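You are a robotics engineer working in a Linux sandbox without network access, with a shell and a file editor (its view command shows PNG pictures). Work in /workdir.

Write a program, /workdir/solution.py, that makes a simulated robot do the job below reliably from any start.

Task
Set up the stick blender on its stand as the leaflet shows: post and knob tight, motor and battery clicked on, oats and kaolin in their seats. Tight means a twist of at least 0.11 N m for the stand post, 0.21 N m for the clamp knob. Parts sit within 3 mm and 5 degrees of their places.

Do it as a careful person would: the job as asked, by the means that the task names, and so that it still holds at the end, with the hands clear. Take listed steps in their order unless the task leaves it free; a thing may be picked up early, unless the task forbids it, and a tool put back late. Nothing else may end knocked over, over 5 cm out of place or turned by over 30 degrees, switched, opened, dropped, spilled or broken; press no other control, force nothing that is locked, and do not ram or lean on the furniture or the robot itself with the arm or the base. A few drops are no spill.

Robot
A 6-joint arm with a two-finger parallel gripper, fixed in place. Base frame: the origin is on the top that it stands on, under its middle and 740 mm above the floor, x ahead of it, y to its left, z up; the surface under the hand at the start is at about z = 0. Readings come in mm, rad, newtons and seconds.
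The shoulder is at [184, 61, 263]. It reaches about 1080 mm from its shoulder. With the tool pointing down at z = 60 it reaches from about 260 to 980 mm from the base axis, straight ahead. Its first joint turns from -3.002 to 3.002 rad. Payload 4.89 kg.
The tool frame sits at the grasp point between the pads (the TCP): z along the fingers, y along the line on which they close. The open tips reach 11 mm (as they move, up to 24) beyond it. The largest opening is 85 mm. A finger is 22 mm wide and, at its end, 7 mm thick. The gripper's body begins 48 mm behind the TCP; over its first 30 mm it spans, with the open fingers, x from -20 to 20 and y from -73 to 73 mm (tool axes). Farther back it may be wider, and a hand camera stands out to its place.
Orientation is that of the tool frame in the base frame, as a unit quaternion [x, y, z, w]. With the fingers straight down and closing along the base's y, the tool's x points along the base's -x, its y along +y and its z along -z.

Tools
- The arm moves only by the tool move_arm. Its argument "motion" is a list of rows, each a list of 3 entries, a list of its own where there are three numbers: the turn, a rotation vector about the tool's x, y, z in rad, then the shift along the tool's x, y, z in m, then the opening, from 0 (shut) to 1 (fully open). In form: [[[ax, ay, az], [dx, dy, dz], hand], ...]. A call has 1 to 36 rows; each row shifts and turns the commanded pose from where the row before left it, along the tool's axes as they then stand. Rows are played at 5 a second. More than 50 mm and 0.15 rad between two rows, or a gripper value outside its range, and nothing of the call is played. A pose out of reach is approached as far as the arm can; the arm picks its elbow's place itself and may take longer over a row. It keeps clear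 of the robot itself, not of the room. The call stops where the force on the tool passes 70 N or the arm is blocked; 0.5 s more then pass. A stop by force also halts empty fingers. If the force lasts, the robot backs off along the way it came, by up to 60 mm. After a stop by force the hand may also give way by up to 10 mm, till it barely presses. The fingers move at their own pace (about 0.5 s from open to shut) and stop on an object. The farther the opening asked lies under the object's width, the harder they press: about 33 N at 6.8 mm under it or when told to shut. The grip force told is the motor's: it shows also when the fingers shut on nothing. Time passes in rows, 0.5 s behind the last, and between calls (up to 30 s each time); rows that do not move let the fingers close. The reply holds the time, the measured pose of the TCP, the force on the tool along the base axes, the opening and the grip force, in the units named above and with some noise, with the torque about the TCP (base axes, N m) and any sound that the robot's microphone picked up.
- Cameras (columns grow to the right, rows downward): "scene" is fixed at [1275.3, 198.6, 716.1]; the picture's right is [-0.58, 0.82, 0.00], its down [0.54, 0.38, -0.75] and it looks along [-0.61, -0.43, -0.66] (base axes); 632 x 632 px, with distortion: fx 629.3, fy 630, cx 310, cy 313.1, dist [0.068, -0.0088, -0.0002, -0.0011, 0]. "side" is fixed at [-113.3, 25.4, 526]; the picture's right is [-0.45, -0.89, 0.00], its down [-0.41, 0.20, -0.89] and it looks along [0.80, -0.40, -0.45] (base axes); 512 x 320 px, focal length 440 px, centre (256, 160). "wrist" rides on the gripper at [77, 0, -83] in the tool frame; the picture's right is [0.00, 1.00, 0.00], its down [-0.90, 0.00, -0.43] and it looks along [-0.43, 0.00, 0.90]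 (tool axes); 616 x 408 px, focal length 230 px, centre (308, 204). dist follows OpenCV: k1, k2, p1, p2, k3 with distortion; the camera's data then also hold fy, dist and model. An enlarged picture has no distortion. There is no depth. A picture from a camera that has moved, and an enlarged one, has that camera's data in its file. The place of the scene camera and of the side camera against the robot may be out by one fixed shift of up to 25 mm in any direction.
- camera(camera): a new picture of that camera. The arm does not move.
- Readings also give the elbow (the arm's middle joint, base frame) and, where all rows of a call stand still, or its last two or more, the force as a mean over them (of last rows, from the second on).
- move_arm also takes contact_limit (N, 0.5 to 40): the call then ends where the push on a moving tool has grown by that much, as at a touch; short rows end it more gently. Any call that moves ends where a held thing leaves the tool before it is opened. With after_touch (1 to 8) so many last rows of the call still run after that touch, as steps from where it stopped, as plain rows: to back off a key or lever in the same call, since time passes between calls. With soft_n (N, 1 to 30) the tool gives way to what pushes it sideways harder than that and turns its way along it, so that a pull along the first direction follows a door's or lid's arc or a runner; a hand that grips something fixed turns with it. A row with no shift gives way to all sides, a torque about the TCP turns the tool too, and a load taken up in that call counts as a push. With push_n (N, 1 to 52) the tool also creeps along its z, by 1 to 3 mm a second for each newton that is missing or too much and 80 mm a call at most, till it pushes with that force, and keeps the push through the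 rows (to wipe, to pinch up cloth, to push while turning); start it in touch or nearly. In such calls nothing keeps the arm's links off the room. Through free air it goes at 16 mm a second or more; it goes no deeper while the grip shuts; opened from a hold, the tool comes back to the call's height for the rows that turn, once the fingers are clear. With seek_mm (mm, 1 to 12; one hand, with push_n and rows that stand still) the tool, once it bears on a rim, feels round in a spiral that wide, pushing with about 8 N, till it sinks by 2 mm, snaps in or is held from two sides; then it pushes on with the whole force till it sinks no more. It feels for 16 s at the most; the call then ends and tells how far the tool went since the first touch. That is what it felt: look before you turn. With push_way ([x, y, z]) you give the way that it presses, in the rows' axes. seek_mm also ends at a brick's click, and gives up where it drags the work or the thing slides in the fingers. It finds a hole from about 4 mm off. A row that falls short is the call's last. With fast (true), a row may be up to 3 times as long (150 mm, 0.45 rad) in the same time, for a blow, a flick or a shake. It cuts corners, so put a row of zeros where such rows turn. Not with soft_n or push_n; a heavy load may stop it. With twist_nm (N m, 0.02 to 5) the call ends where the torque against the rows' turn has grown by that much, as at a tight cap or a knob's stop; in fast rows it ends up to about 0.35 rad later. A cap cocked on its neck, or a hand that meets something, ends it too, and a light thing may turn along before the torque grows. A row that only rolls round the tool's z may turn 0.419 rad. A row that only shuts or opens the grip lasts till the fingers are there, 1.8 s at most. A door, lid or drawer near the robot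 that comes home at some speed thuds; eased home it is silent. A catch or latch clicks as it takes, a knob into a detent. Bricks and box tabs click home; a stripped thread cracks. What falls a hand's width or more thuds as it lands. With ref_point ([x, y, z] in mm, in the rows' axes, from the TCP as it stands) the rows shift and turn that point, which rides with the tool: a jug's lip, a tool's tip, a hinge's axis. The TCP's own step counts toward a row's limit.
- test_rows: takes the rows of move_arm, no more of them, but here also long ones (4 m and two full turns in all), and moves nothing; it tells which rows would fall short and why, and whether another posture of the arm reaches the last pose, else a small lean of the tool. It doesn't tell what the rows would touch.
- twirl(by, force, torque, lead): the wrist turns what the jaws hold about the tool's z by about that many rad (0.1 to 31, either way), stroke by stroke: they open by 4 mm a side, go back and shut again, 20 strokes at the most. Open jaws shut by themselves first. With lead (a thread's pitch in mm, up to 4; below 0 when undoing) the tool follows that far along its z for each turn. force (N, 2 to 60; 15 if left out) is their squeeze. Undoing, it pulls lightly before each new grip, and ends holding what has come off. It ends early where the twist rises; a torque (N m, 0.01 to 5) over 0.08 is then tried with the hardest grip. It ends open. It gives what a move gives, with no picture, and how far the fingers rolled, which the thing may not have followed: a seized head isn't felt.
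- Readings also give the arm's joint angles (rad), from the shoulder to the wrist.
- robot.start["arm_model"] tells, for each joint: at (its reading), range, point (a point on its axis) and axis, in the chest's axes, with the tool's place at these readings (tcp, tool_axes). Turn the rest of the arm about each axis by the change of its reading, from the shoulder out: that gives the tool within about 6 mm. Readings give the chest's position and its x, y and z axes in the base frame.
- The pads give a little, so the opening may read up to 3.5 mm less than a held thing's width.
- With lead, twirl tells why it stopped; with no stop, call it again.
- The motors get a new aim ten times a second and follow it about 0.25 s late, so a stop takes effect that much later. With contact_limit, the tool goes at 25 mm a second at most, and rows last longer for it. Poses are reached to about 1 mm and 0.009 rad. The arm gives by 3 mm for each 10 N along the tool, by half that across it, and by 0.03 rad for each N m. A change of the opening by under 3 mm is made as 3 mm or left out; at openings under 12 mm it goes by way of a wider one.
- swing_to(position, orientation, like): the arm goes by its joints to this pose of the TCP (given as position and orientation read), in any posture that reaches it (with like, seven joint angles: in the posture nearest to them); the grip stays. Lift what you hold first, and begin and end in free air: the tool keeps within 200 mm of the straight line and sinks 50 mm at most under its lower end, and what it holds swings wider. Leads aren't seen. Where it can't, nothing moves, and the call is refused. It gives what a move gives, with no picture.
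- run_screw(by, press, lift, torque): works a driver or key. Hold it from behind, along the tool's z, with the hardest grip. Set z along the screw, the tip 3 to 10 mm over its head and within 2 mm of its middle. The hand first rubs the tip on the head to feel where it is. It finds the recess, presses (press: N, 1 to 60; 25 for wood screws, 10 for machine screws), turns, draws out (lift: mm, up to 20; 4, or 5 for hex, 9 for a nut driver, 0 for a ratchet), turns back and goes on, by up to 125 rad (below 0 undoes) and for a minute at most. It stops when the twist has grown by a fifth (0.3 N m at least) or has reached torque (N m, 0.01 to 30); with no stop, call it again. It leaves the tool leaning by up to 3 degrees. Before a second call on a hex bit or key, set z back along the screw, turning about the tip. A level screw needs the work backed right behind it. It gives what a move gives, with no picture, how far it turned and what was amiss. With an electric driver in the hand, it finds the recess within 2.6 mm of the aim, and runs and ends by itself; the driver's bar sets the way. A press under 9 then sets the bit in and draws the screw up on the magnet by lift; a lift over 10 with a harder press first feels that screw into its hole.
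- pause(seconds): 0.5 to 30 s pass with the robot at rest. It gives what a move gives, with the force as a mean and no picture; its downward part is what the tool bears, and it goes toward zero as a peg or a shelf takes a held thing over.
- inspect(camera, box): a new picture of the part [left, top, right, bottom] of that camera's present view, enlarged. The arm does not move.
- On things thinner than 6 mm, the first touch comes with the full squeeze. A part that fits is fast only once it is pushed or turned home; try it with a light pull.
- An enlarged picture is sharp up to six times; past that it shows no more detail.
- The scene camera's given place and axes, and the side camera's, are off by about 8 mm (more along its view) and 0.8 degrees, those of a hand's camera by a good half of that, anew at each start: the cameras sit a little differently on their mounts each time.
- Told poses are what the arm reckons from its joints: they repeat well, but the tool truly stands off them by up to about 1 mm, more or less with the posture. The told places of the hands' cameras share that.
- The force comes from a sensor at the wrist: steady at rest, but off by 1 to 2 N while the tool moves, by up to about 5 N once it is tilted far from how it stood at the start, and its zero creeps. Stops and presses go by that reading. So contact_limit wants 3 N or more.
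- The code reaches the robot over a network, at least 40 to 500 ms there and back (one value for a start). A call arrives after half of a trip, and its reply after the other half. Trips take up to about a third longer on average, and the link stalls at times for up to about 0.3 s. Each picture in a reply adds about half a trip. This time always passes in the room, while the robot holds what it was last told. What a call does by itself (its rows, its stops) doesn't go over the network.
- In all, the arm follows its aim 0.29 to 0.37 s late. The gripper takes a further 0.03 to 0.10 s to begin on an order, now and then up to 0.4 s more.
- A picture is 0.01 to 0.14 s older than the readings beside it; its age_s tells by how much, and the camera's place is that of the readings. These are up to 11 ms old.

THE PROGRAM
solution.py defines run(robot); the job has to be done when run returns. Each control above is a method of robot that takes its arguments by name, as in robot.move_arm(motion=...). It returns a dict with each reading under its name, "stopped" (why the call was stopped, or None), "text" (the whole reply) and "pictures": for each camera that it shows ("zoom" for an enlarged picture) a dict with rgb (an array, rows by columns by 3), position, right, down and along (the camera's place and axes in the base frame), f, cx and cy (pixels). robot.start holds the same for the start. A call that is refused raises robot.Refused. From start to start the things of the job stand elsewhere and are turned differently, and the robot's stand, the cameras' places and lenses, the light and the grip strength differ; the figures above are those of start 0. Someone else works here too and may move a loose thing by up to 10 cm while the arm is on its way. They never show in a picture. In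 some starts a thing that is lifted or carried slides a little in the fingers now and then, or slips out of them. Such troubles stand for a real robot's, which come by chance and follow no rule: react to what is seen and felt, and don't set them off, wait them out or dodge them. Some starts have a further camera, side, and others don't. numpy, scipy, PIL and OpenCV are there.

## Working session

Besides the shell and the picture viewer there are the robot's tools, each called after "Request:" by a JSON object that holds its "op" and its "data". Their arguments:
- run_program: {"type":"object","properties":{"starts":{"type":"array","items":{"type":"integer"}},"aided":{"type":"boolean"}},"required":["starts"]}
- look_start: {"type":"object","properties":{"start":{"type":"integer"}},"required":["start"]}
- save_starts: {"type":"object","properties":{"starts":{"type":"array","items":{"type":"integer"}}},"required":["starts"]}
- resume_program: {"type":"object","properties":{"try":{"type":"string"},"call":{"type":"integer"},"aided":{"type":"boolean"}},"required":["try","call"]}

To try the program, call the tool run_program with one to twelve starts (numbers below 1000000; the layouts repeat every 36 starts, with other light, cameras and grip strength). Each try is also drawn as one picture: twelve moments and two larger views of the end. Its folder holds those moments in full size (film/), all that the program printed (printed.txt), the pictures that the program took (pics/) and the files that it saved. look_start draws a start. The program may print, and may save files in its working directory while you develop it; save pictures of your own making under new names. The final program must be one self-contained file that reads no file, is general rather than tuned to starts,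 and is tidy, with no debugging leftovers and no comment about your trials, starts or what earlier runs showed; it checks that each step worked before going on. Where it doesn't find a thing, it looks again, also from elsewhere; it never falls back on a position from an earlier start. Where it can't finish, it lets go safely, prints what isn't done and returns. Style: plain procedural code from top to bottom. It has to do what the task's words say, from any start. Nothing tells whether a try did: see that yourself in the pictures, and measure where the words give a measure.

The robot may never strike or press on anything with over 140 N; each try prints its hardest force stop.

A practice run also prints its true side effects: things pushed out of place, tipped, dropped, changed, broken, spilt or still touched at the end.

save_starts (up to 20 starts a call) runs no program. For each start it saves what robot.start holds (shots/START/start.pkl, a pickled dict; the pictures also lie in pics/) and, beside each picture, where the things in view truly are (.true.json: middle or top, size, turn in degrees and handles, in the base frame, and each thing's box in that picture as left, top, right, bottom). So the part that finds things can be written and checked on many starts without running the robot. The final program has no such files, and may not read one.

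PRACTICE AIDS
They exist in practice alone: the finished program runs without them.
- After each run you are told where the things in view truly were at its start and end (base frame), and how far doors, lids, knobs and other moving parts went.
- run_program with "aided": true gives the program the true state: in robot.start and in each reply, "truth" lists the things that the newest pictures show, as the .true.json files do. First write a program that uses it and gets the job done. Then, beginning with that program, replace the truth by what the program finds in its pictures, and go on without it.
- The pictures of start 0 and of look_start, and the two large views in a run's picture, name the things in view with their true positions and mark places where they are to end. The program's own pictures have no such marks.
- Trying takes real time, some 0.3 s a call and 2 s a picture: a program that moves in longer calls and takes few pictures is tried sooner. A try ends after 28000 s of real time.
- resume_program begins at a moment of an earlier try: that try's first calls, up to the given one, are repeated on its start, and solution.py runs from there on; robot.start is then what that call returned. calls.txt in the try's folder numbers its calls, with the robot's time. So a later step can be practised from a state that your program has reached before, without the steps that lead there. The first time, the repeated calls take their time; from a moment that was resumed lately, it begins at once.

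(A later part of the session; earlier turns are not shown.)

View /tmp/a.png

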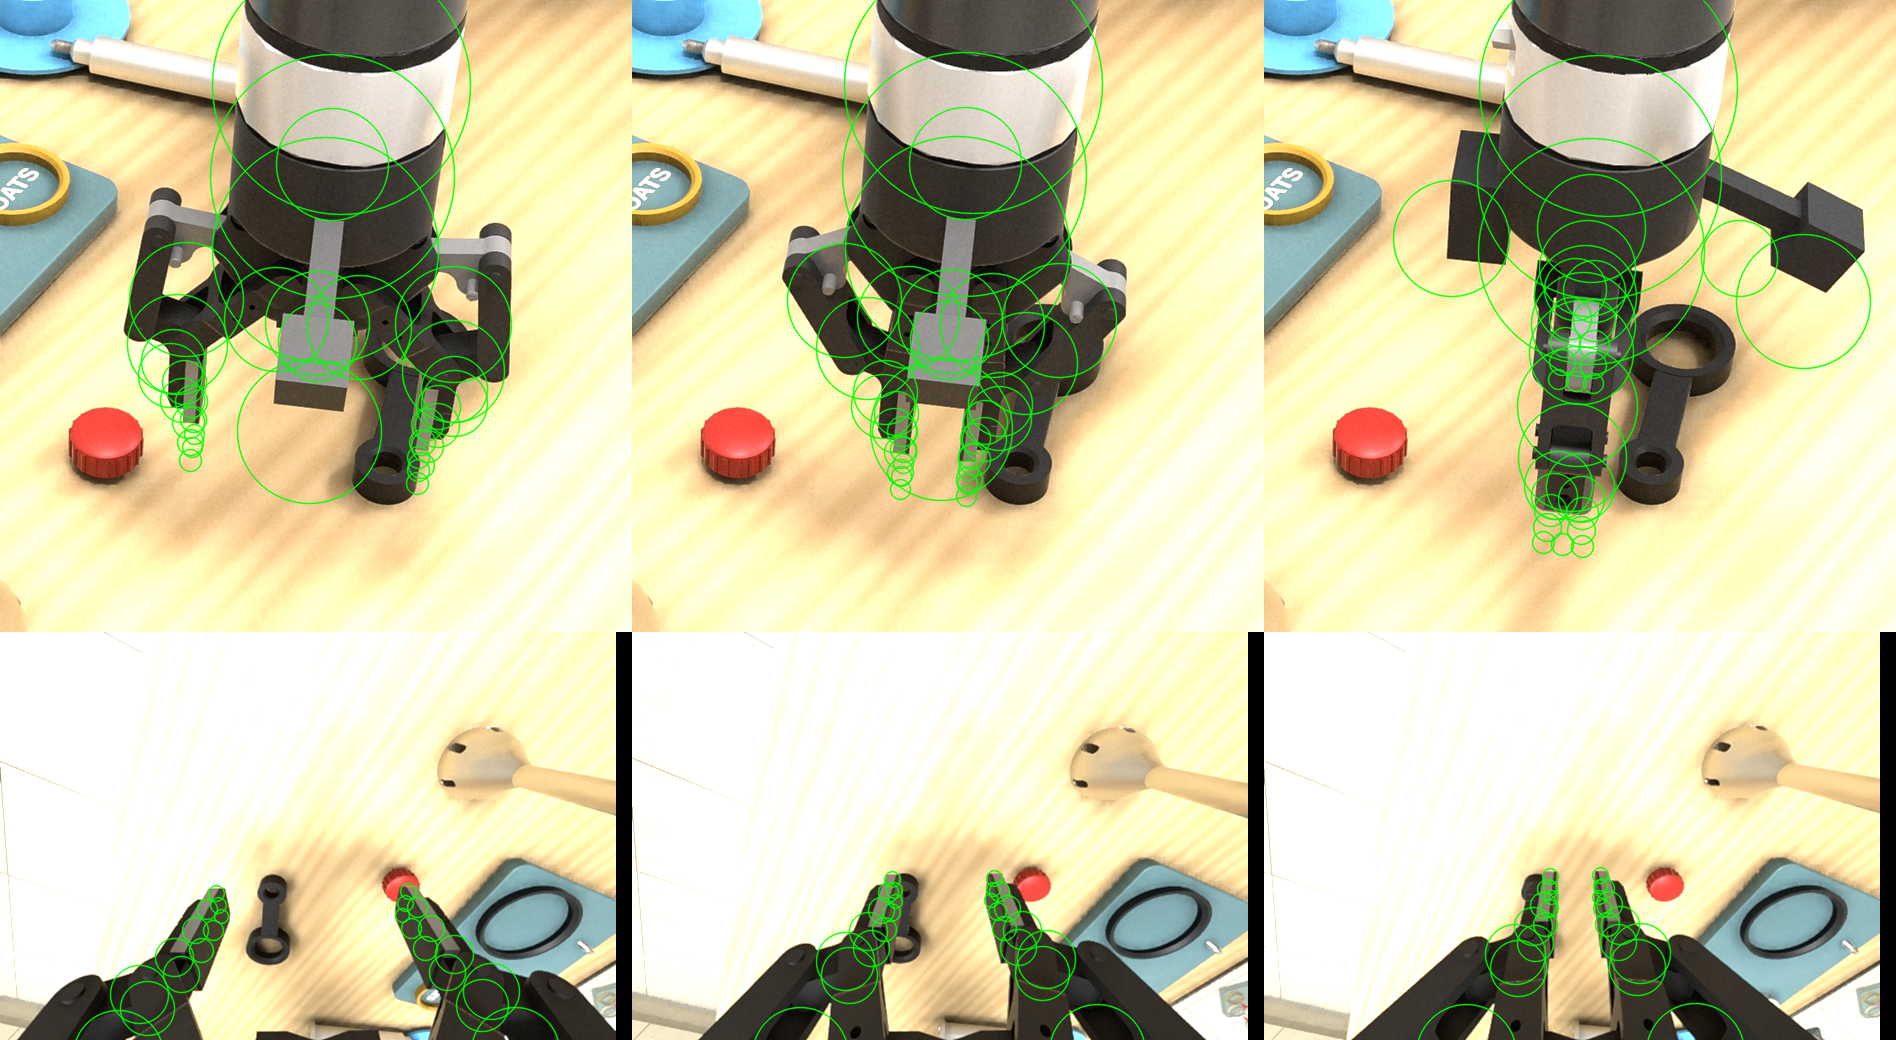

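```bash
cd /workdir && ls && wc -l src/*.py dev/*.py
```

```text
__pycache__
dev
pics
runs
shots
solution.py
src
start0
  119 src/a_head.py
  148 src/b_room.py
  117 src/c_move.py
  231 src/d_edges.py
  131 src/e_see.py
   14 dev/e1.py
   15 dev/e2.py
   19 dev/e3.py
   21 dev/e4.py
   22 dev/e5.py
    4 dev/env.py
   18 dev/kk.py
   75 dev/meas.py
   13 dev/mont.py
   62 dev/refine.py
   24 dev/tools.py
   59 dev/x_core.py
   38 dev/x_kin.py
   19 dev/z_dev.py
 1149 total
```

```bash
cd /workdir && cat src/a_head.py src/b_room.py
```

```text
"""Sets up the stick blender on its stand, in the order of the leaflet.

Lengths are in mm, angles in rad, poses are 4 x 4 matrices in the base frame.
A part's own frame has its origin in the middle of its foot and z along its axis.
"""
import itertools

import cv2
import numpy as np
from scipy.optimize import least_squares
from scipy.spatial.transform import Rotation

# ---------------------------------------------------------------- the robot

SHOULDER = np.array([60.0, 0.0, 263.0])
UPPER_ARM, FOREARM, WRIST_SIDE, WRIST_OUT, TOOL_LENGTH = 425.0, 392.2, 134.0, 99.8, 242.1
JOINT_LOW = np.array([-1.97, -1.2, 0.07, -0.6, 0.4, -2.95])
JOINT_HIGH = np.array([1.9, 1.9, 2.74, 4.4, 2.74, 2.95])
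CAMERA_AT = np.array([76.9, 0.0, -82.3])
CAMERA_AXES = np.array([[0.0, -0.90259, -0.43051], [1.0, 0.0, 0.0], [0.0, -0.43051, 0.90259]])
FULL_OPENING = 85.0

# ---------------------------------------------------------------- the parts

# Outlines of the turned parts from foot to top: radius, height, whether a line shows there.
OUTLINES = {
    "post": [(16, 0, 1), (16, 6, 1), (11, 6, 1), (11, 148.7, 1), (7, 148.7, 1), (7, 160.5, 1),
             (5.5, 162.5, 0), (3.9, 162.5, 0), (3.9, 172, 0), (2, 176, 0)],
    "shaft": [(28, 0.5, 1), (28, 10, 0), (26.3, 17, 0), (21.5, 28, 0), (11.3, 41, 0), (7, 50, 0), (7, 124, 0),
              (17, 139.5, 0), (17, 164, 1), (15, 166, 1), (11, 166, 1), (11, 177, 1), (8, 180, 1)],
    "lid": [(49, 0, 0), (49, 6.5, 0), (58, 6.5, 0), (58, 9.5, 1), (24, 11.5, 1), (24, 34, 1), (18.4, 34, 1)],
    "knob": [(11, 0, 0), (11, 5.5, 0), (16.8, 5.5, 1), (16.6, 18.5, 1), (9, 20.5, 0), (2, 21, 0)],
    "motor": [(23, 0, 1), (23, 15.2, 1), (23, 70.2, 1), (22.8, 104.3, 1), (12, 104.3, 1), (12, 112.6, 1), (9.7, 116, 1)],
    "battery": [(23, 0, 1), (23, 11.7, 1), (23, 29.6, 1), (23, 33.7, 1), (23, 39.5, 1), (20, 44, 1)],
    "oats": [(23.5, 1, 1), (23.5, 43, 0), (24.1, 43, 1), (24, 54.7, 1)],
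    "kaolin": [(23.5, 1, 1), (23.5, 43, 0), (24.1, 43, 1), (24, 54.7, 1)],
}
# Half of the jug's rim from the spout's tip to where it turns into a circle; the handle is at +x.
SPOUT = [(-100.5, 0, 120), (-98.5, 3.5, 120), (-94, 5.3, 120), (-85, 7.5, 120), (-75, 11, 120), (-65, 17, 120),
         (-55, 26, 120), (-45, 35, 120), (-35, 42.5, 120), (-25, 47.8, 120), (-13.5, 50.7, 120)]
JUG_RIM, JUG_FOOT, JUG_HEIGHT = 52.4, 42.2, 120.0
HOLDER_SPAN, HOLDER_HEIGHT = 85.0, 14.0
PLATE_HALF, PLATE_TOP, RING_TOP = (117.5, 85.0), 16.0, 24.0
JUG_SEAT, STUD, OATS_SEAT, KAOLIN_SEAT = (-57.6, -25.0), (-57.6, 60.0), (80.6, -36.0), (80.6, 46.1)

# Upright cylinders that enclose each part: x, y, radius, bottom, top.
HULLS = {
    "post": [(0, 0, 16, 0, 6), (0, 0, 11, 0, 149), (0, 0, 7, 149, 163), (0, 0, 4, 163, 176)],
    "jug": [(0, 0, 48, 0, 60), (0, 0, 54, 60, 120), (-52, 0, 22, 70, 120), (-84, 0, 17, 100, 120),
            (66, 0, 12, 98, 116), (85, 0, 8, 40, 112)],
    "shaft": [(0, 0, 28, 0, 28), (0, 0, 20, 28, 46), (0, 0, 7, 46, 125), (0, 0, 17, 125, 164), (0, 0, 11, 164, 180)],
    "lid": [(0, 0, 58, 0, 11), (0, 0, 24, 11, 34)],
    "holder": [(0, 0, 26, 0, 14), (0, 35, 9, 0, 14), (0, 48, 9, 0, 14), (0, 61, 9, 0, 14), (0, 85, 15.5, 0, 14)],
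    "knob": [(0, 0, 17, 0, 21)],
    "motor": [(0, 0, 23, 0, 104), (0, 0, 11.5, 104, 116)],
    "battery": [(0, 0, 23, 0, 44)],
    "oats": [(0, 0, 24, 0, 55)],
    "kaolin": [(0, 0, 24, 0, 55)],
}
HEIGHTS = {"base": 200.0, **{name: max(piece[4] for piece in hull) for name, hull in HULLS.items()}, "holder": 120.0}
UP = np.array([0.0, 0.0, 1.0])

# What the program knows while it runs.
state = {}


# ---------------------------------------------------------------- poses

def unit(v):
    return v / np.maximum(np.linalg.norm(v, axis=-1, keepdims=True), 1e-12)


def pose(shift=(0, 0, 0), turn=(0, 0, 0)):
    """The pose with this origin and rotation vector; either may be a list of them."""
    shift, turn = np.broadcast_arrays(np.asarray(shift, float), np.asarray(turn, float))
    T = np.zeros(shift.shape[:-1] + (4, 4))
    T[..., :3, :3] = Rotation.from_rotvec(turn.reshape(-1, 3).copy()).as_matrix().reshape(shift.shape + (3,))
    T[..., :3, 3] = shift
    T[..., 3, 3] = 1
    return T


def spin(angle):
    return pose(turn=np.asarray(angle, float)[..., None] * UP)


def raised(T, height):
    return pose(np.asarray(height, float)[..., None] * UP) @ T


def inverse(T):
    return np.linalg.inv(T)


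def carry(T, points):
    """Points of the frame T in its parent frame."""
    return np.asarray(points, float) @ np.swapaxes(T[..., :3, :3], -1, -2) + T[..., None, :3, 3]


def turn_of(T):
    return Rotation.from_matrix(T[..., :3, :3]).as_rotvec()


def heading(T):
    return np.arctan2(T[1, 0], T[0, 0])


def lean(T):
    return np.arccos(np.clip(T[2, 2], -1, 1))


def wrap(angle):
    return (angle + np.pi) % (2 * np.pi) - np.pi


def grid(*axes):
    return np.array(list(itertools.product(*axes)), float)


# ---------------------------------------------------------------- the arm's geometry

def arm_points(q):
    """Elbow, first wrist joint, sideways direction and outward direction of the wrist for joint angles q."""
    swing, shoulder, elbow, wrist = (q[..., k, None] for k in range(4))
    ahead = np.cos(swing) * (1, 0, 0) + np.sin(swing) * (0, 1, 0)
    at_elbow = SHOULDER + UPPER_ARM * (ahead * np.sin(shoulder) + UP * np.cos(shoulder))
    at_wrist = at_elbow + FOREARM * (ahead * np.sin(shoulder + elbow) + UP * np.cos(shoulder + elbow))
    pitch = wrist - shoulder - elbow
    return at_elbow, at_wrist, np.cross(UP, ahead), ahead * np.cos(pitch) + UP * np.sin(pitch)


def tool_at(q):
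    _, at_wrist, side, out = arm_points(q)
    z = np.cross(side, out) * np.sin(q[..., 4, None]) + side * np.cos(q[..., 4, None])
    x = np.cross(out, z) * np.sin(q[..., 5, None]) - out * np.cos(q[..., 5, None])
    T = pose(at_wrist + WRIST_SIDE * side + WRIST_OUT * out + TOOL_LENGTH * z)
    T[..., :3, :3] = np.stack([x, np.cross(z, x), z], -1)
    return T


def joints_for(T):
    """Joint angles for tool poses, elbow up, and whether they lie in the usable range."""
    x, z = T[..., :3, 0], T[..., :3, 2]
    centre = T[..., :3, 3] - TOOL_LENGTH * z - SHOULDER
    away = np.maximum(np.hypot(centre[..., 0], centre[..., 1]), WRIST_SIDE)
    swing = np.arctan2(centre[..., 1], centre[..., 0]) - np.arcsin(WRIST_SIDE / away)
    ahead = np.stack([np.cos(swing), np.sin(swing), 0 * swing], -1)
    side = np.cross(UP, ahead)
    out = unit(np.cross(z, side))
    wrist = centre - WRIST_OUT * out
    far, high = (wrist * ahead).sum(-1), wrist[..., 2]
    bend = np.clip((far ** 2 + high ** 2 - UPPER_ARM ** 2 - FOREARM ** 2) / (2 * UPPER_ARM * FOREARM), -1, 1)
    elbow = np.arccos(bend)
    shoulder = np.arctan2(far, high) - np.arctan2(FOREARM * np.sin(elbow), UPPER_ARM + FOREARM * bend)
    q = np.stack([swing, shoulder, elbow, np.arctan2(out[..., 2], (out * ahead).sum(-1)) + shoulder + elbow,
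                  np.arccos(np.clip((z * side).sum(-1), -1, 1)),
                  np.arctan2((x * np.cross(out, z)).sum(-1), -(x * out).sum(-1))], -1)
    return q, ((q > JOINT_LOW) & (q < JOINT_HIGH)).all(-1)


def tip_reach(width):
    """How far the finger tips stand beyond the TCP at this opening."""
    return np.sqrt(57.15 ** 2 - (width / 2 - 5.2) ** 2) - 32.8


def finger_balls(width, tip):
    """Balls (x, y, z, radius) that fill the two fingers in the tool frame."""
    half = width / 2
    rows = [(7.5, half + 3.5, tip - 3.5, 4.5), (0, half + 3.5, tip - 3.5, 4.5), (6.5, half + 4, tip - 13, 5.5),
            (6, half + 5, tip - 24, 6.5), (5, half + 8, tip - 35, 9), (4, half + 13, tip - 47, 13)]
    return np.unique([(a * x, b * y, z, r) for x, y, z, r in rows for a in (-1, 1) for b in (-1, 1)], axis=0)


def hand_balls(width):
    """Balls that fill the gripper behind its fingers, with the camera."""
    half = width / 2
    rows = [(0, 0.7 * half + 24, -50, 20), (0, 0.3 * half + 38, -74, 22), (0, 16, -68, 20), (0, 0, -68, 20),
            (0, 0, -105, 42), (0, 0, -140, 44), (0, 0, -180, 45), (80, 0, -90, 25), (54, 0, -108, 14), (-52, 0, -105, 22)]
    return np.unique([(x, b * y, z, r) for x, y, z, r in rows for b in (-1, 1)], axis=0)


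def tool_balls(width, shut_to=None):
    """The whole gripper at this opening; with shut_to, its tips as far out as they get while they close."""
    return np.vstack([finger_balls(width, tip_reach(width if shut_to is None else shut_to)), hand_balls(width)])


def part_balls(name, T):
    """Balls that fill a part at the pose T."""
    balls = []
    for x, y, radius, bottom, top in HULLS[name]:
        size = min(radius, (top - bottom) / 2, 18.0)
        count = 1 if radius - size < 3 else int(np.clip(4 * radius / size, 6, 14))
        ring = (radius - size if count > 1 else 0) * np.exp(2j * np.pi * np.arange(count) / count)
        for z in np.linspace(bottom + size, top - size, int(np.ceil((top - bottom - 2 * size) / (1.5 * size))) + 1):
            balls += [(x + k.real, y + k.imag, z, size if count > 1 else min(radius, size + 2)) for k in ring]
    balls = np.array(balls)
    return np.c_[carry(T, balls[:, :3]), balls[:, 3]]


# ---------------------------------------------------------------- free room

def box(T, size):
    """A box of this size round the origin of T."""
    return inverse(T), np.asarray(size, float) / 2


def cylinders_of(name, T):
    return [(carry(T, [(x, y, (bottom + top) / 2)])[0], T[:3, 2], radius, (top - bottom) / 2)
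            for x, y, radius, bottom, top in HULLS[name]]


def room(without=()):
    """The boxes and cylinders of all that is known to stand about."""
    boxes = [box(pose((30, -25, 60)), (300, 400, 90)), box(pose((-85, -160, 500)), (70, 70, 1000))] + state["fixtures"]
    cylinders = list(state["clutter"])
    for name, T in state["poses"].items():
        if name == "base" and name not in without:
            boxes.append(box(T @ pose((0, 0, RING_TOP / 2)), (2 * PLATE_HALF[0], 2 * PLATE_HALF[1], RING_TOP)))
        elif name not in without:
            cylinders += cylinders_of(name, T)
    return boxes, cylinders


def distance(points, things):
    """From each point to the nearest of these things; below zero inside one."""
    flat = points.reshape(-1, 3).astype(np.float32)
    nearest = np.full(len(flat), 1e4, np.float32)
    boxes, cylinders = things
    for T, half in boxes:
        out = np.abs(flat @ np.float32(T[:3, :3].T) + np.float32(T[:3, 3])) - np.float32(half)
        deepest = np.maximum(np.maximum(out[:, 0], out[:, 1]), out[:, 2])
        out = np.maximum(out, 0)
        nearest = np.minimum(nearest, np.sqrt(np.einsum("ij,ij->i", out, out)) + np.minimum(deepest, 0))
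    for middle, axis, radius, half in cylinders:
        off = flat - np.float32(middle)
        along = off @ np.float32(axis)
        side = np.sqrt(np.maximum(np.einsum("ij,ij->i", off, off) - along ** 2, 0)) - np.float32(radius)
        end = np.abs(along) - np.float32(half)
        nearest = np.minimum(nearest, np.hypot(np.maximum(side, 0), np.maximum(end, 0)) + np.minimum(np.maximum(side, end), 0))
    return nearest.reshape(points.shape[:-1])


def clearance(tools, balls, things, floor=0.0):
    """The least gap that hand, load and arm leave at each tool pose; -1000 where the arm can't take it.

    The gap to the table counts as floor mm wider, for finger tips that are meant to come close to it.
    """
    q, usable = joints_for(tools)
    gaps = np.full(usable.shape, -1000.0)
    if not usable.any():
        return gaps
    tools, (elbow, wrist, side, out) = tools[usable], arm_points(q[usable])
    hand = carry(tools, balls[:, :3])
    centre = wrist + WRIST_SIDE * side + WRIST_OUT * out
    arm = np.stack([centre, centre - 50 * out, centre - 110 * out, wrist + 60 * side, wrist - 10 * side]
                   + [wrist + share * (elbow - wrist) for share in (0.2, 0.4, 0.6, 0.8, 1.0)], 1)
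    least = np.minimum(distance(hand, things), hand[..., 2] + floor) - balls[:, 3]
    least = np.minimum(least.min(1), np.minimum(distance(arm, things), arm[..., 2]).min(1) - 66)
    for start, end, radius in ((wrist, elbow, 52), (SHOULDER + 138 * side, elbow + 138 * side, 72),
                               (0 * side + SHOULDER, 0 * side + SHOULDER - 160 * UP, 80)):
        off, link = hand - start[:, None], (end - start)[:, None]
        share = np.clip((off * link).sum(-1, keepdims=True) / (link * link).sum(-1, keepdims=True), 0, 1)
        least = np.minimum(least, (np.linalg.norm(off - share * link, axis=-1) - balls[:, 3]).min(1) - radius + 10)
    gaps[usable] = least
    return gaps
```

```bash
cd /workdir && cat src/c_move.py src/d_edges.py
```

```text
# ---------------------------------------------------------------- moving the arm

class Trouble(Exception):
    """A step did not go as planned."""


def take_in(reply):
    """Notes the readings of a reply."""
    state["reply"] = reply
    state["tool"] = pose(reply["position"], Rotation.from_quat(reply["orientation"]).as_rotvec())
    return reply


def straight(start, end, step=45.0, angle=0.14):
    """Tool poses along the straight way from start to end, a row apart."""
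    turn, shift = turn_of(inverse(start) @ end), end[:3, 3] - start[:3, 3]
    count = max(1, int(np.ceil(max(np.linalg.norm(shift) / step, np.linalg.norm(turn) / angle) - 1e-6)))
    share = np.arange(1, count + 1)[:, None] / count
    return pose(share * shift) @ start @ pose(turn=share * turn)


def swung(start, end):
    """Tool poses along the way on which all joints turn evenly, a row apart."""
    first, last = joints_for(np.array([start, end]))[0]
    fine = tool_at(first + np.linspace(0, 1, 241)[:, None] * (last - first))
    steps = inverse(fine[:-1]) @ fine[1:]
    length = np.r_[0, np.cumsum(np.maximum(np.linalg.norm(steps[:, :3, 3], axis=1) / 44,
                                           np.linalg.norm(turn_of(steps), axis=1) / 0.135))]
    share = np.interp(np.linspace(0, length[-1], max(1, int(np.ceil(length[-1]))) + 1)[1:], length, np.linspace(0, 1, 241))
    return tool_at(first + share[:, None] * (last - first))


def rows_for(way):
    steps = inverse(np.concatenate([[state["aim"]], way[:-1]])) @ way
    opening = float(np.clip(state["opening"] / FULL_OPENING, 0, 1))
    return [[turn.tolist(), (step[:3, 3] / 1000).tolist(), opening] for turn, step in zip(turn_of(steps), steps)]


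def follow(way, rest=0, **options):
    """Plays the tool poses and then rests for some rows; True if the whole way was gone."""
    way = np.concatenate([way] + [way[-1:]] * rest)
    for first in range(0, len(way), 36):
        piece = way[first:first + 36]
        reply = take_in(state["robot"].move_arm(motion=rows_for(piece), **options))
        cut_short = bool(reply["stopped"]) or "out of reach" in reply["text"]
        state["aim"] = state["tool"] if cut_short or "push_n" in options else piece[-1]
        if cut_short:
            return False
    return True


def move(target, step=45.0, rest=0, **options):
    return follow(straight(state["aim"], target, step), rest, **options)


def set_opening(width, rest=0):
    state["opening"] = width
    follow(np.array([state["aim"]]), rest)
    return state["reply"]["grip_width"]


def aloft(T, height, radius):
    """The pose T lifted to this height and drawn in to where the arm holds it with ease."""
    T = raised(T, max(height - T[2, 3], 0))
    outward = unit((T[:3, 3] - SHOULDER) * (1, 1, 0))
    away = (T[:3, 3] - SHOULDER) @ outward
    shifts = min(away, radius) - away + np.array(sorted(np.arange(-300, 301, 15), key=abs))
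    options = pose(shifts[:, None] * outward) @ T
    q, usable = joints_for(options)
    usable &= (q[:, 2] > 0.3) & (q[:, 2] < 2.55)
    return options[usable.argmax()] if usable.any() else T


def route(start, goal, balls, things):
    """A way through free air from start to goal, or None."""
    ends = np.maximum(clearance(np.array([start, goal]), balls, things), -15)
    ways = [swung(start, goal)]
    for height, radius in ((150, 2000), (230, 2000), (310, 2000), (390, 2000), (470, 2000), (250, 700), (340, 620), (460, 560)):
        for back in (0, 90):
            first, last = (T @ pose((0, 0, -back)) for T in (start, goal))
            for leave, arrive in {(0, 0), (back, 0), (0, back), (back, back)} - ({(0, 0)} if back else set()):
                stops = [start] + [first] * bool(leave) + [aloft(first if leave else start, height, radius)]
                later = [aloft(last if arrive else goal, height, radius)] + [last] * bool(arrive) + [goal]
                if joints_for(np.array(stops[1:] + later))[1].all():
                    ways.append(np.concatenate([straight(a, b) for a, b in zip(stops, stops[1:])] + [swung(stops[-1], later[0])]
                                               + [straight(a, b) for a, b in zip(later, later[1:])]))
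    best, best_margin = None, -1e9
    for way in sorted(ways, key=len):
        whole = np.concatenate([[start], way])
        dense = np.stack([(2 * whole[:-1] + whole[1:]) / 3, (whole[:-1] + 2 * whole[1:]) / 3, whole[1:]], 1).reshape(-1, 4, 4)
        dense[:, :3, :3] = Rotation.from_matrix(dense[:, :3, :3]).as_matrix()
        if np.abs(np.diff(joints_for(whole)[0], axis=0)).max() > 0.6:
            continue
        gaps = clearance(dense, balls, things)
        gone, left = (np.linalg.norm(dense[:, :3, 3] - T[:3, 3], axis=1) for T in (start, goal))
        least = np.minimum(np.minimum(ends[0] - 2 + 0.1 * gone, ends[1] - 2 + 0.1 * left), 8)
        wanted = np.minimum(np.minimum(ends[0] - 2 + 0.3 * gone, ends[1] - 2 + 0.3 * left), 35)
        if (gaps >= wanted).all():
            return way
        if (gaps >= least).all() and (gaps - wanted).min() > best_margin:
            best, best_margin = way, (gaps - wanted).min()
    return best


def travel(goal, rest=2):
    """Takes the hand, and what it holds, through free air to the goal."""
    state["aim"] = state["tool"]
    balls = tool_balls(state["reply"]["grip_width"])
    if state["held"]:
        balls = np.vstack([balls, part_balls(*state["held"])])
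    way = route(state["tool"], goal, balls, room())
    if way is None:
        raise Trouble("there is no free way for the arm")
    if not follow(way, rest):
        raise Trouble("the arm was stopped on its way")


# ---------------------------------------------------------------- the lines that a part shows

def circle(middle, radius, height):
    """Points on a level circle, their tangents and the outward directions."""
    count = int(np.clip(radius * 2, 16, 90))
    angle = np.arange(count) * 2 * np.pi / count
    out = np.stack([np.cos(angle), np.sin(angle), 0 * angle], 1)
    return np.r_[middle, height] + radius * out, np.cross(UP, out), out


def stroke(start, end, step=4.0):
    start, end = np.asarray(start, float), np.asarray(end, float)
    count = int(np.clip(np.linalg.norm(end - start) / step, 1, 24))
    share = (np.arange(count)[:, None] + 0.5) / count
    return start + share * (end - start), np.tile(unit(end - start), (count, 1))


def flanks(low, high, eye):
    """The two lines along which the eye grazes the cone between two (radius, height) pairs."""
    slope = (high[0] - low[0]) / (high[1] - low[1])
    share = (low[0] + slope * (eye[2] - low[1])) / max(np.hypot(eye[0], eye[1]), 1e-6)
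    lines = []
    if abs(share) < 0.97:
        for side in (-1, 1):
            angle = np.arctan2(eye[1], eye[0]) + side * np.arccos(share)
            out = np.array([np.cos(angle), np.sin(angle), 0])
            lines.append(stroke(low[0] * out + low[1] * UP, high[0] * out + high[1] * UP, 3.0))
    return lines


def turned_lines(name, eye):
    outline = np.array(OUTLINES[name], float)
    lines = [circle((0, 0), radius, height)[:2] for radius, height, shows in outline if shows]
    for low, high in zip(outline, outline[1:]):
        if high[1] - low[1] > 3:
            lines += flanks(low, high, eye)
    points, tangents = (np.concatenate(x) for x in zip(*lines))
    rays = points[:, None] + unit(eye - points)[:, None] * np.geomspace(1, 170, 22)[:, None]
    girth = np.interp(rays[..., 2], outline[:, 1] + np.arange(len(outline)) * 1e-3, outline[:, 0], 0, 0)
    seen = (np.hypot(rays[..., 0], rays[..., 1]) > girth - 0.15).all(1)
    return points[seen], tangents[seen]


def ring_lines(middle, outer, lip, bore, bottom, top, eye):
    """A ring with a chamfered bore, seen from above."""
    lines = [circle(middle, outer, top)[:2], circle(middle, lip, top)[:2]]
    points, tangents, out = circle(middle, outer, bottom)
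    near = (unit(eye - points) * out).sum(1) > 0.15
    lines.append((points[near], tangents[near]))
    points, tangents, out = circle(middle, bore, bottom)
    ray = eye - points
    leaves = points + ray * ((top - bottom) / ray[:, 2:])
    far = ((ray * out).sum(1) < 0) & (np.linalg.norm(leaves[:, :2] - middle, axis=1) < bore)
    return lines + [(points[far], tangents[far])]


def base_lines(eye):
    lines = ring_lines(JUG_SEAT, 50.1, 46.6, 43.7, PLATE_TOP, RING_TOP, eye)
    for seat in (OATS_SEAT, KAOLIN_SEAT):
        lines += ring_lines(seat, 30.1, 26.6, 24.2, PLATE_TOP, RING_TOP, eye)[:2]
    (x, y), edge = PLATE_HALF, PLATE_TOP - 0.6
    for side in (-1, 1):
        lines.append(stroke((14 - x, side * y, edge), (x - 14, side * y, edge)))
        lines.append(stroke((side * x, 14 - y, edge), (side * x, y - 14, edge)))
    return tuple(np.concatenate(x) for x in zip(*lines))


def holder_lines(eye):
    lines = ring_lines((0, 0), 26.0, 20.7, 18.4, 0, HOLDER_HEIGHT, eye)
    lines += ring_lines((0, HOLDER_SPAN), 15.2, 9.3, 7.6, 0, HOLDER_HEIGHT, eye)
    points, tangents = (np.concatenate(x) for x in zip(*lines))
    free = (np.abs(points[:, 0]) > 10) | (points[:, 1] < 23) | (points[:, 1] > 74.5)
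    lines = [(points[free], tangents[free])]
    for x in (-9, 9):
        height = HOLDER_HEIGHT if (eye[0] - x) * x < 0 else 0
        lines.append(stroke((x, 27, height), (x, 70, height), 2.5))
    return tuple(np.concatenate(x) for x in zip(*lines))


def jug_rim():
    """Points along the middle of the rim, once round."""
    angle = np.radians(np.arange(97.5, 0, -7.5))
    half = np.vstack([SPOUT, np.stack([JUG_RIM * np.cos(angle), JUG_RIM * np.sin(angle), 0 * angle + JUG_HEIGHT], 1)])
    return np.vstack([half, [(JUG_RIM, 0, JUG_HEIGHT)], half[:0:-1] * (1, -1, 1)])


def jug_lines(eye):
    rim = jug_rim()
    points = np.vstack([rim, (rim + np.roll(rim, -1, 0)) / 2])
    tangents = unit(np.vstack([np.roll(rim, -1, 0) - np.roll(rim, 1, 0), np.roll(rim, -1, 0) - rim]))
    across = unit(np.cross(tangents, eye - points))
    lines = [(points + side * across, tangents) for side in (-1.15, 1.15)]
    lines.append(circle((0, 0), JUG_FOOT, 1.0)[:2])
    for points, tangents in flanks((JUG_FOOT, 0), (JUG_RIM + 0.5, JUG_HEIGHT), eye):
        if points[0, 0] > -15:
            lines.append((points, tangents))
    return tuple(np.concatenate(x) for x in zip(*lines))


def lines_of(name, eye):
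    """Points on the lines that the part shows to an eye in its frame, and their tangents."""
    special = {"base": base_lines, "holder": holder_lines, "jug": jug_lines}
    return special[name](eye) if name in special else turned_lines(name, eye)


# ---------------------------------------------------------------- fitting those lines to pictures

def pixels(view, points):
    local = (points - view["at"]) @ view["axes"]
    return view["f"] * local[..., :2] / np.maximum(local[..., 2:], 1.0) + view["middle"]


def sample(image, uv, outside=0.0):
    flat = np.clip(uv.reshape(-1, 2), -10, 5000).astype(np.float32)
    padded = np.pad(flat, ((0, -len(flat) % 512), (0, 0))).reshape(-1, 512, 2)
    values = cv2.remap(image, padded, None, cv2.INTER_LINEAR, borderValue=(outside,) * 4)
    return values.reshape(-1, *image.shape[2:])[:len(flat)].reshape(uv.shape[:-1] + image.shape[2:])


def in_picture(view, uv, border=4):
    height, width = view["lab"].shape[:2]
    return (uv > border).all(-1) & (uv[..., 0] < width - border) & (uv[..., 1] < height - border)


def normals(view, points, tangents):
    along = unit(pixels(view, points + 0.1 * tangents) - pixels(view, points))
    return np.stack([-along[..., 1], along[..., 0]], -1)


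def zoom_at(view, points):
    """Pixels for each mm."""
    return view["f"] / max(np.median((points - view["at"]) @ view["axes"][:, 2]), 30.0)


def nearest_edges(view, points, tangents, reach):
    """For each point the edge that the picture shows across its line, and how clear that is (0 to 1)."""
    uv, across, scale = pixels(view, points), normals(view, points, tangents), zoom_at(view, points)
    span = max(reach * scale, 1.5)
    step = max(0.5, span / 16)
    offsets = np.arange(-np.ceil(span / step) - 2, np.ceil(span / step) + 3) * step
    line = uv[:, None] + offsets[:, None] * across[:, None]
    along = across[:, None, ::-1] * (1, -1)
    colours = np.mean([sample(view["lab"], line + k * along) for k in (-3, -1.5, 0, 1.5, 3)], 0)
    slope = np.linalg.norm(colours[:, 2:] - colours[:, :-2], axis=2) / (2 * step)
    before, middle, after = slope[:, :-2], slope[:, 1:-1], slope[:, 2:]
    clear = np.where((middle >= before) & (middle > after), middle ** 2 / (middle ** 2 + view["grain"] ** 2), 0)
    pick = (clear * middle ** 0.3 * np.exp(-(offsets[2:-2] / span) ** 2)).argmax(1)[:, None]
    before, middle, after, clear = (np.take_along_axis(x, pick, 1)[:, 0] for x in (before, middle, after, clear))
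    found = offsets[2:-2][pick[:, 0]] + step * np.clip(
        0.5 * (before - after) / np.minimum(before - 2 * middle + after, -1e-6), -1, 1)
    return uv + found[:, None] * across, across / scale, clear


def edge_scores(view, points, tangents, poses, blur):
    """How well the picture bears out the lines at each of many poses, with a leeway of blur mm."""
    placed = carry(poses, points)
    sigma = max(0.5 * blur * zoom_at(view, placed[len(poses) // 2]), 0.7)
    smooth = cv2.GaussianBlur(view["lab"], (0, 0), sigma)
    uv = pixels(view, placed)
    across = normals(view, placed, tangents @ np.swapaxes(poses[:, :3, :3], 1, 2))
    slope = np.linalg.norm(sample(smooth, uv + sigma * across) - sample(smooth, uv - sigma * across), axis=-1)
    return (in_picture(view, uv, sigma + 2) * slope / (slope + 6.0)).sum(1)


def visible_lines(name, T, view):
    points, tangents = lines_of(name, carry(inverse(T), [view["at"]])[0])
    placed = carry(T, points)
    keep = in_picture(view, pixels(view, placed)) & ~hidden(view, placed, name)
    return points[keep], tangents[keep]


def fit(name, T, views, pivot, spread, search=None, blur=2.0):
    """The pose near T at which the part fits the pictures best, and the share of its lines found there.

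    The pose may shift and turn in the frame pivot by about spread (x, y, z and the three turns).
    search lists such changes to be tried first.
    """
    spread = np.asarray(spread, float)
    free = spread > 0
    part = inverse(pivot) @ T

    def placed(change):
        return pivot @ pose(change[..., :3], change[..., 3:]) @ part

    def misfit(values, matches):
        trial = np.zeros(6)
        trial[free] = values
        T = placed(trial)
        gaps = [((pixels(view, carry(T, points)) - uv) * across).sum(1) * clear
                for view, points, uv, across, clear in matches]
        return np.concatenate(gaps + [np.repeat(0.08 * values / spread[free], 12)])

    starts = [np.zeros(6)]
    if search is not None:
        score = np.zeros(len(search))
        for view in views:
            points, tangents = visible_lines(name, T, view)
            thin = max(1, len(points) // 160)
            if len(points) > 10:
                score += thin * edge_scores(view, points[::thin], tangents[::thin], placed(search), blur)
        starts = []
        marks = carry(placed(search), [(0, 0, 0), (0, 0, HEIGHTS[name]), (HEIGHTS[name] / 2, 0, 0)])
        for _ in range(3):
            best = score.argmax()
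            starts.append(search[best].copy())
            score[np.linalg.norm(marks - marks[best], axis=2).max(1) < 2.2 * blur] = -1
    results = [(0.0, 0.0, T)]
    for change in starts:
        for reach in (1.5 * blur, blur, 1.2, 0.8):
            matches = []
            for view in views:
                points, tangents = visible_lines(name, placed(change), view)
                if len(points) > 10:
                    now = placed(change)
                    matches.append((view, points) + nearest_edges(view, carry(now, points), tangents @ now[:3, :3].T, reach))
            if not matches:
                break
            change[free] = least_squares(misfit, change[free], loss="cauchy", f_scale=0.3 * reach, args=(matches,),
                                         x_scale=np.array([1, 1, 1, 0.01, 0.01, 0.01])[free], max_nfev=6).x
        else:
            found = []
            for view, points, uv, across, clear in matches:
                gap = ((pixels(view, carry(placed(change), points)) - uv) * across).sum(1)
                found.append(clear * np.exp(-(gap / (0.45 + 0.5 * np.linalg.norm(across[0]))) ** 2))
            found = np.concatenate(found)
            share = found.sum() / (len(found) + 15)
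            results.append((share - 0.004 * np.sum((change[free] / spread[free]) ** 2) ** 0.5, share, placed(change)))
    _, share, T = max(results, key=lambda result: result[0])
    return T, share
```

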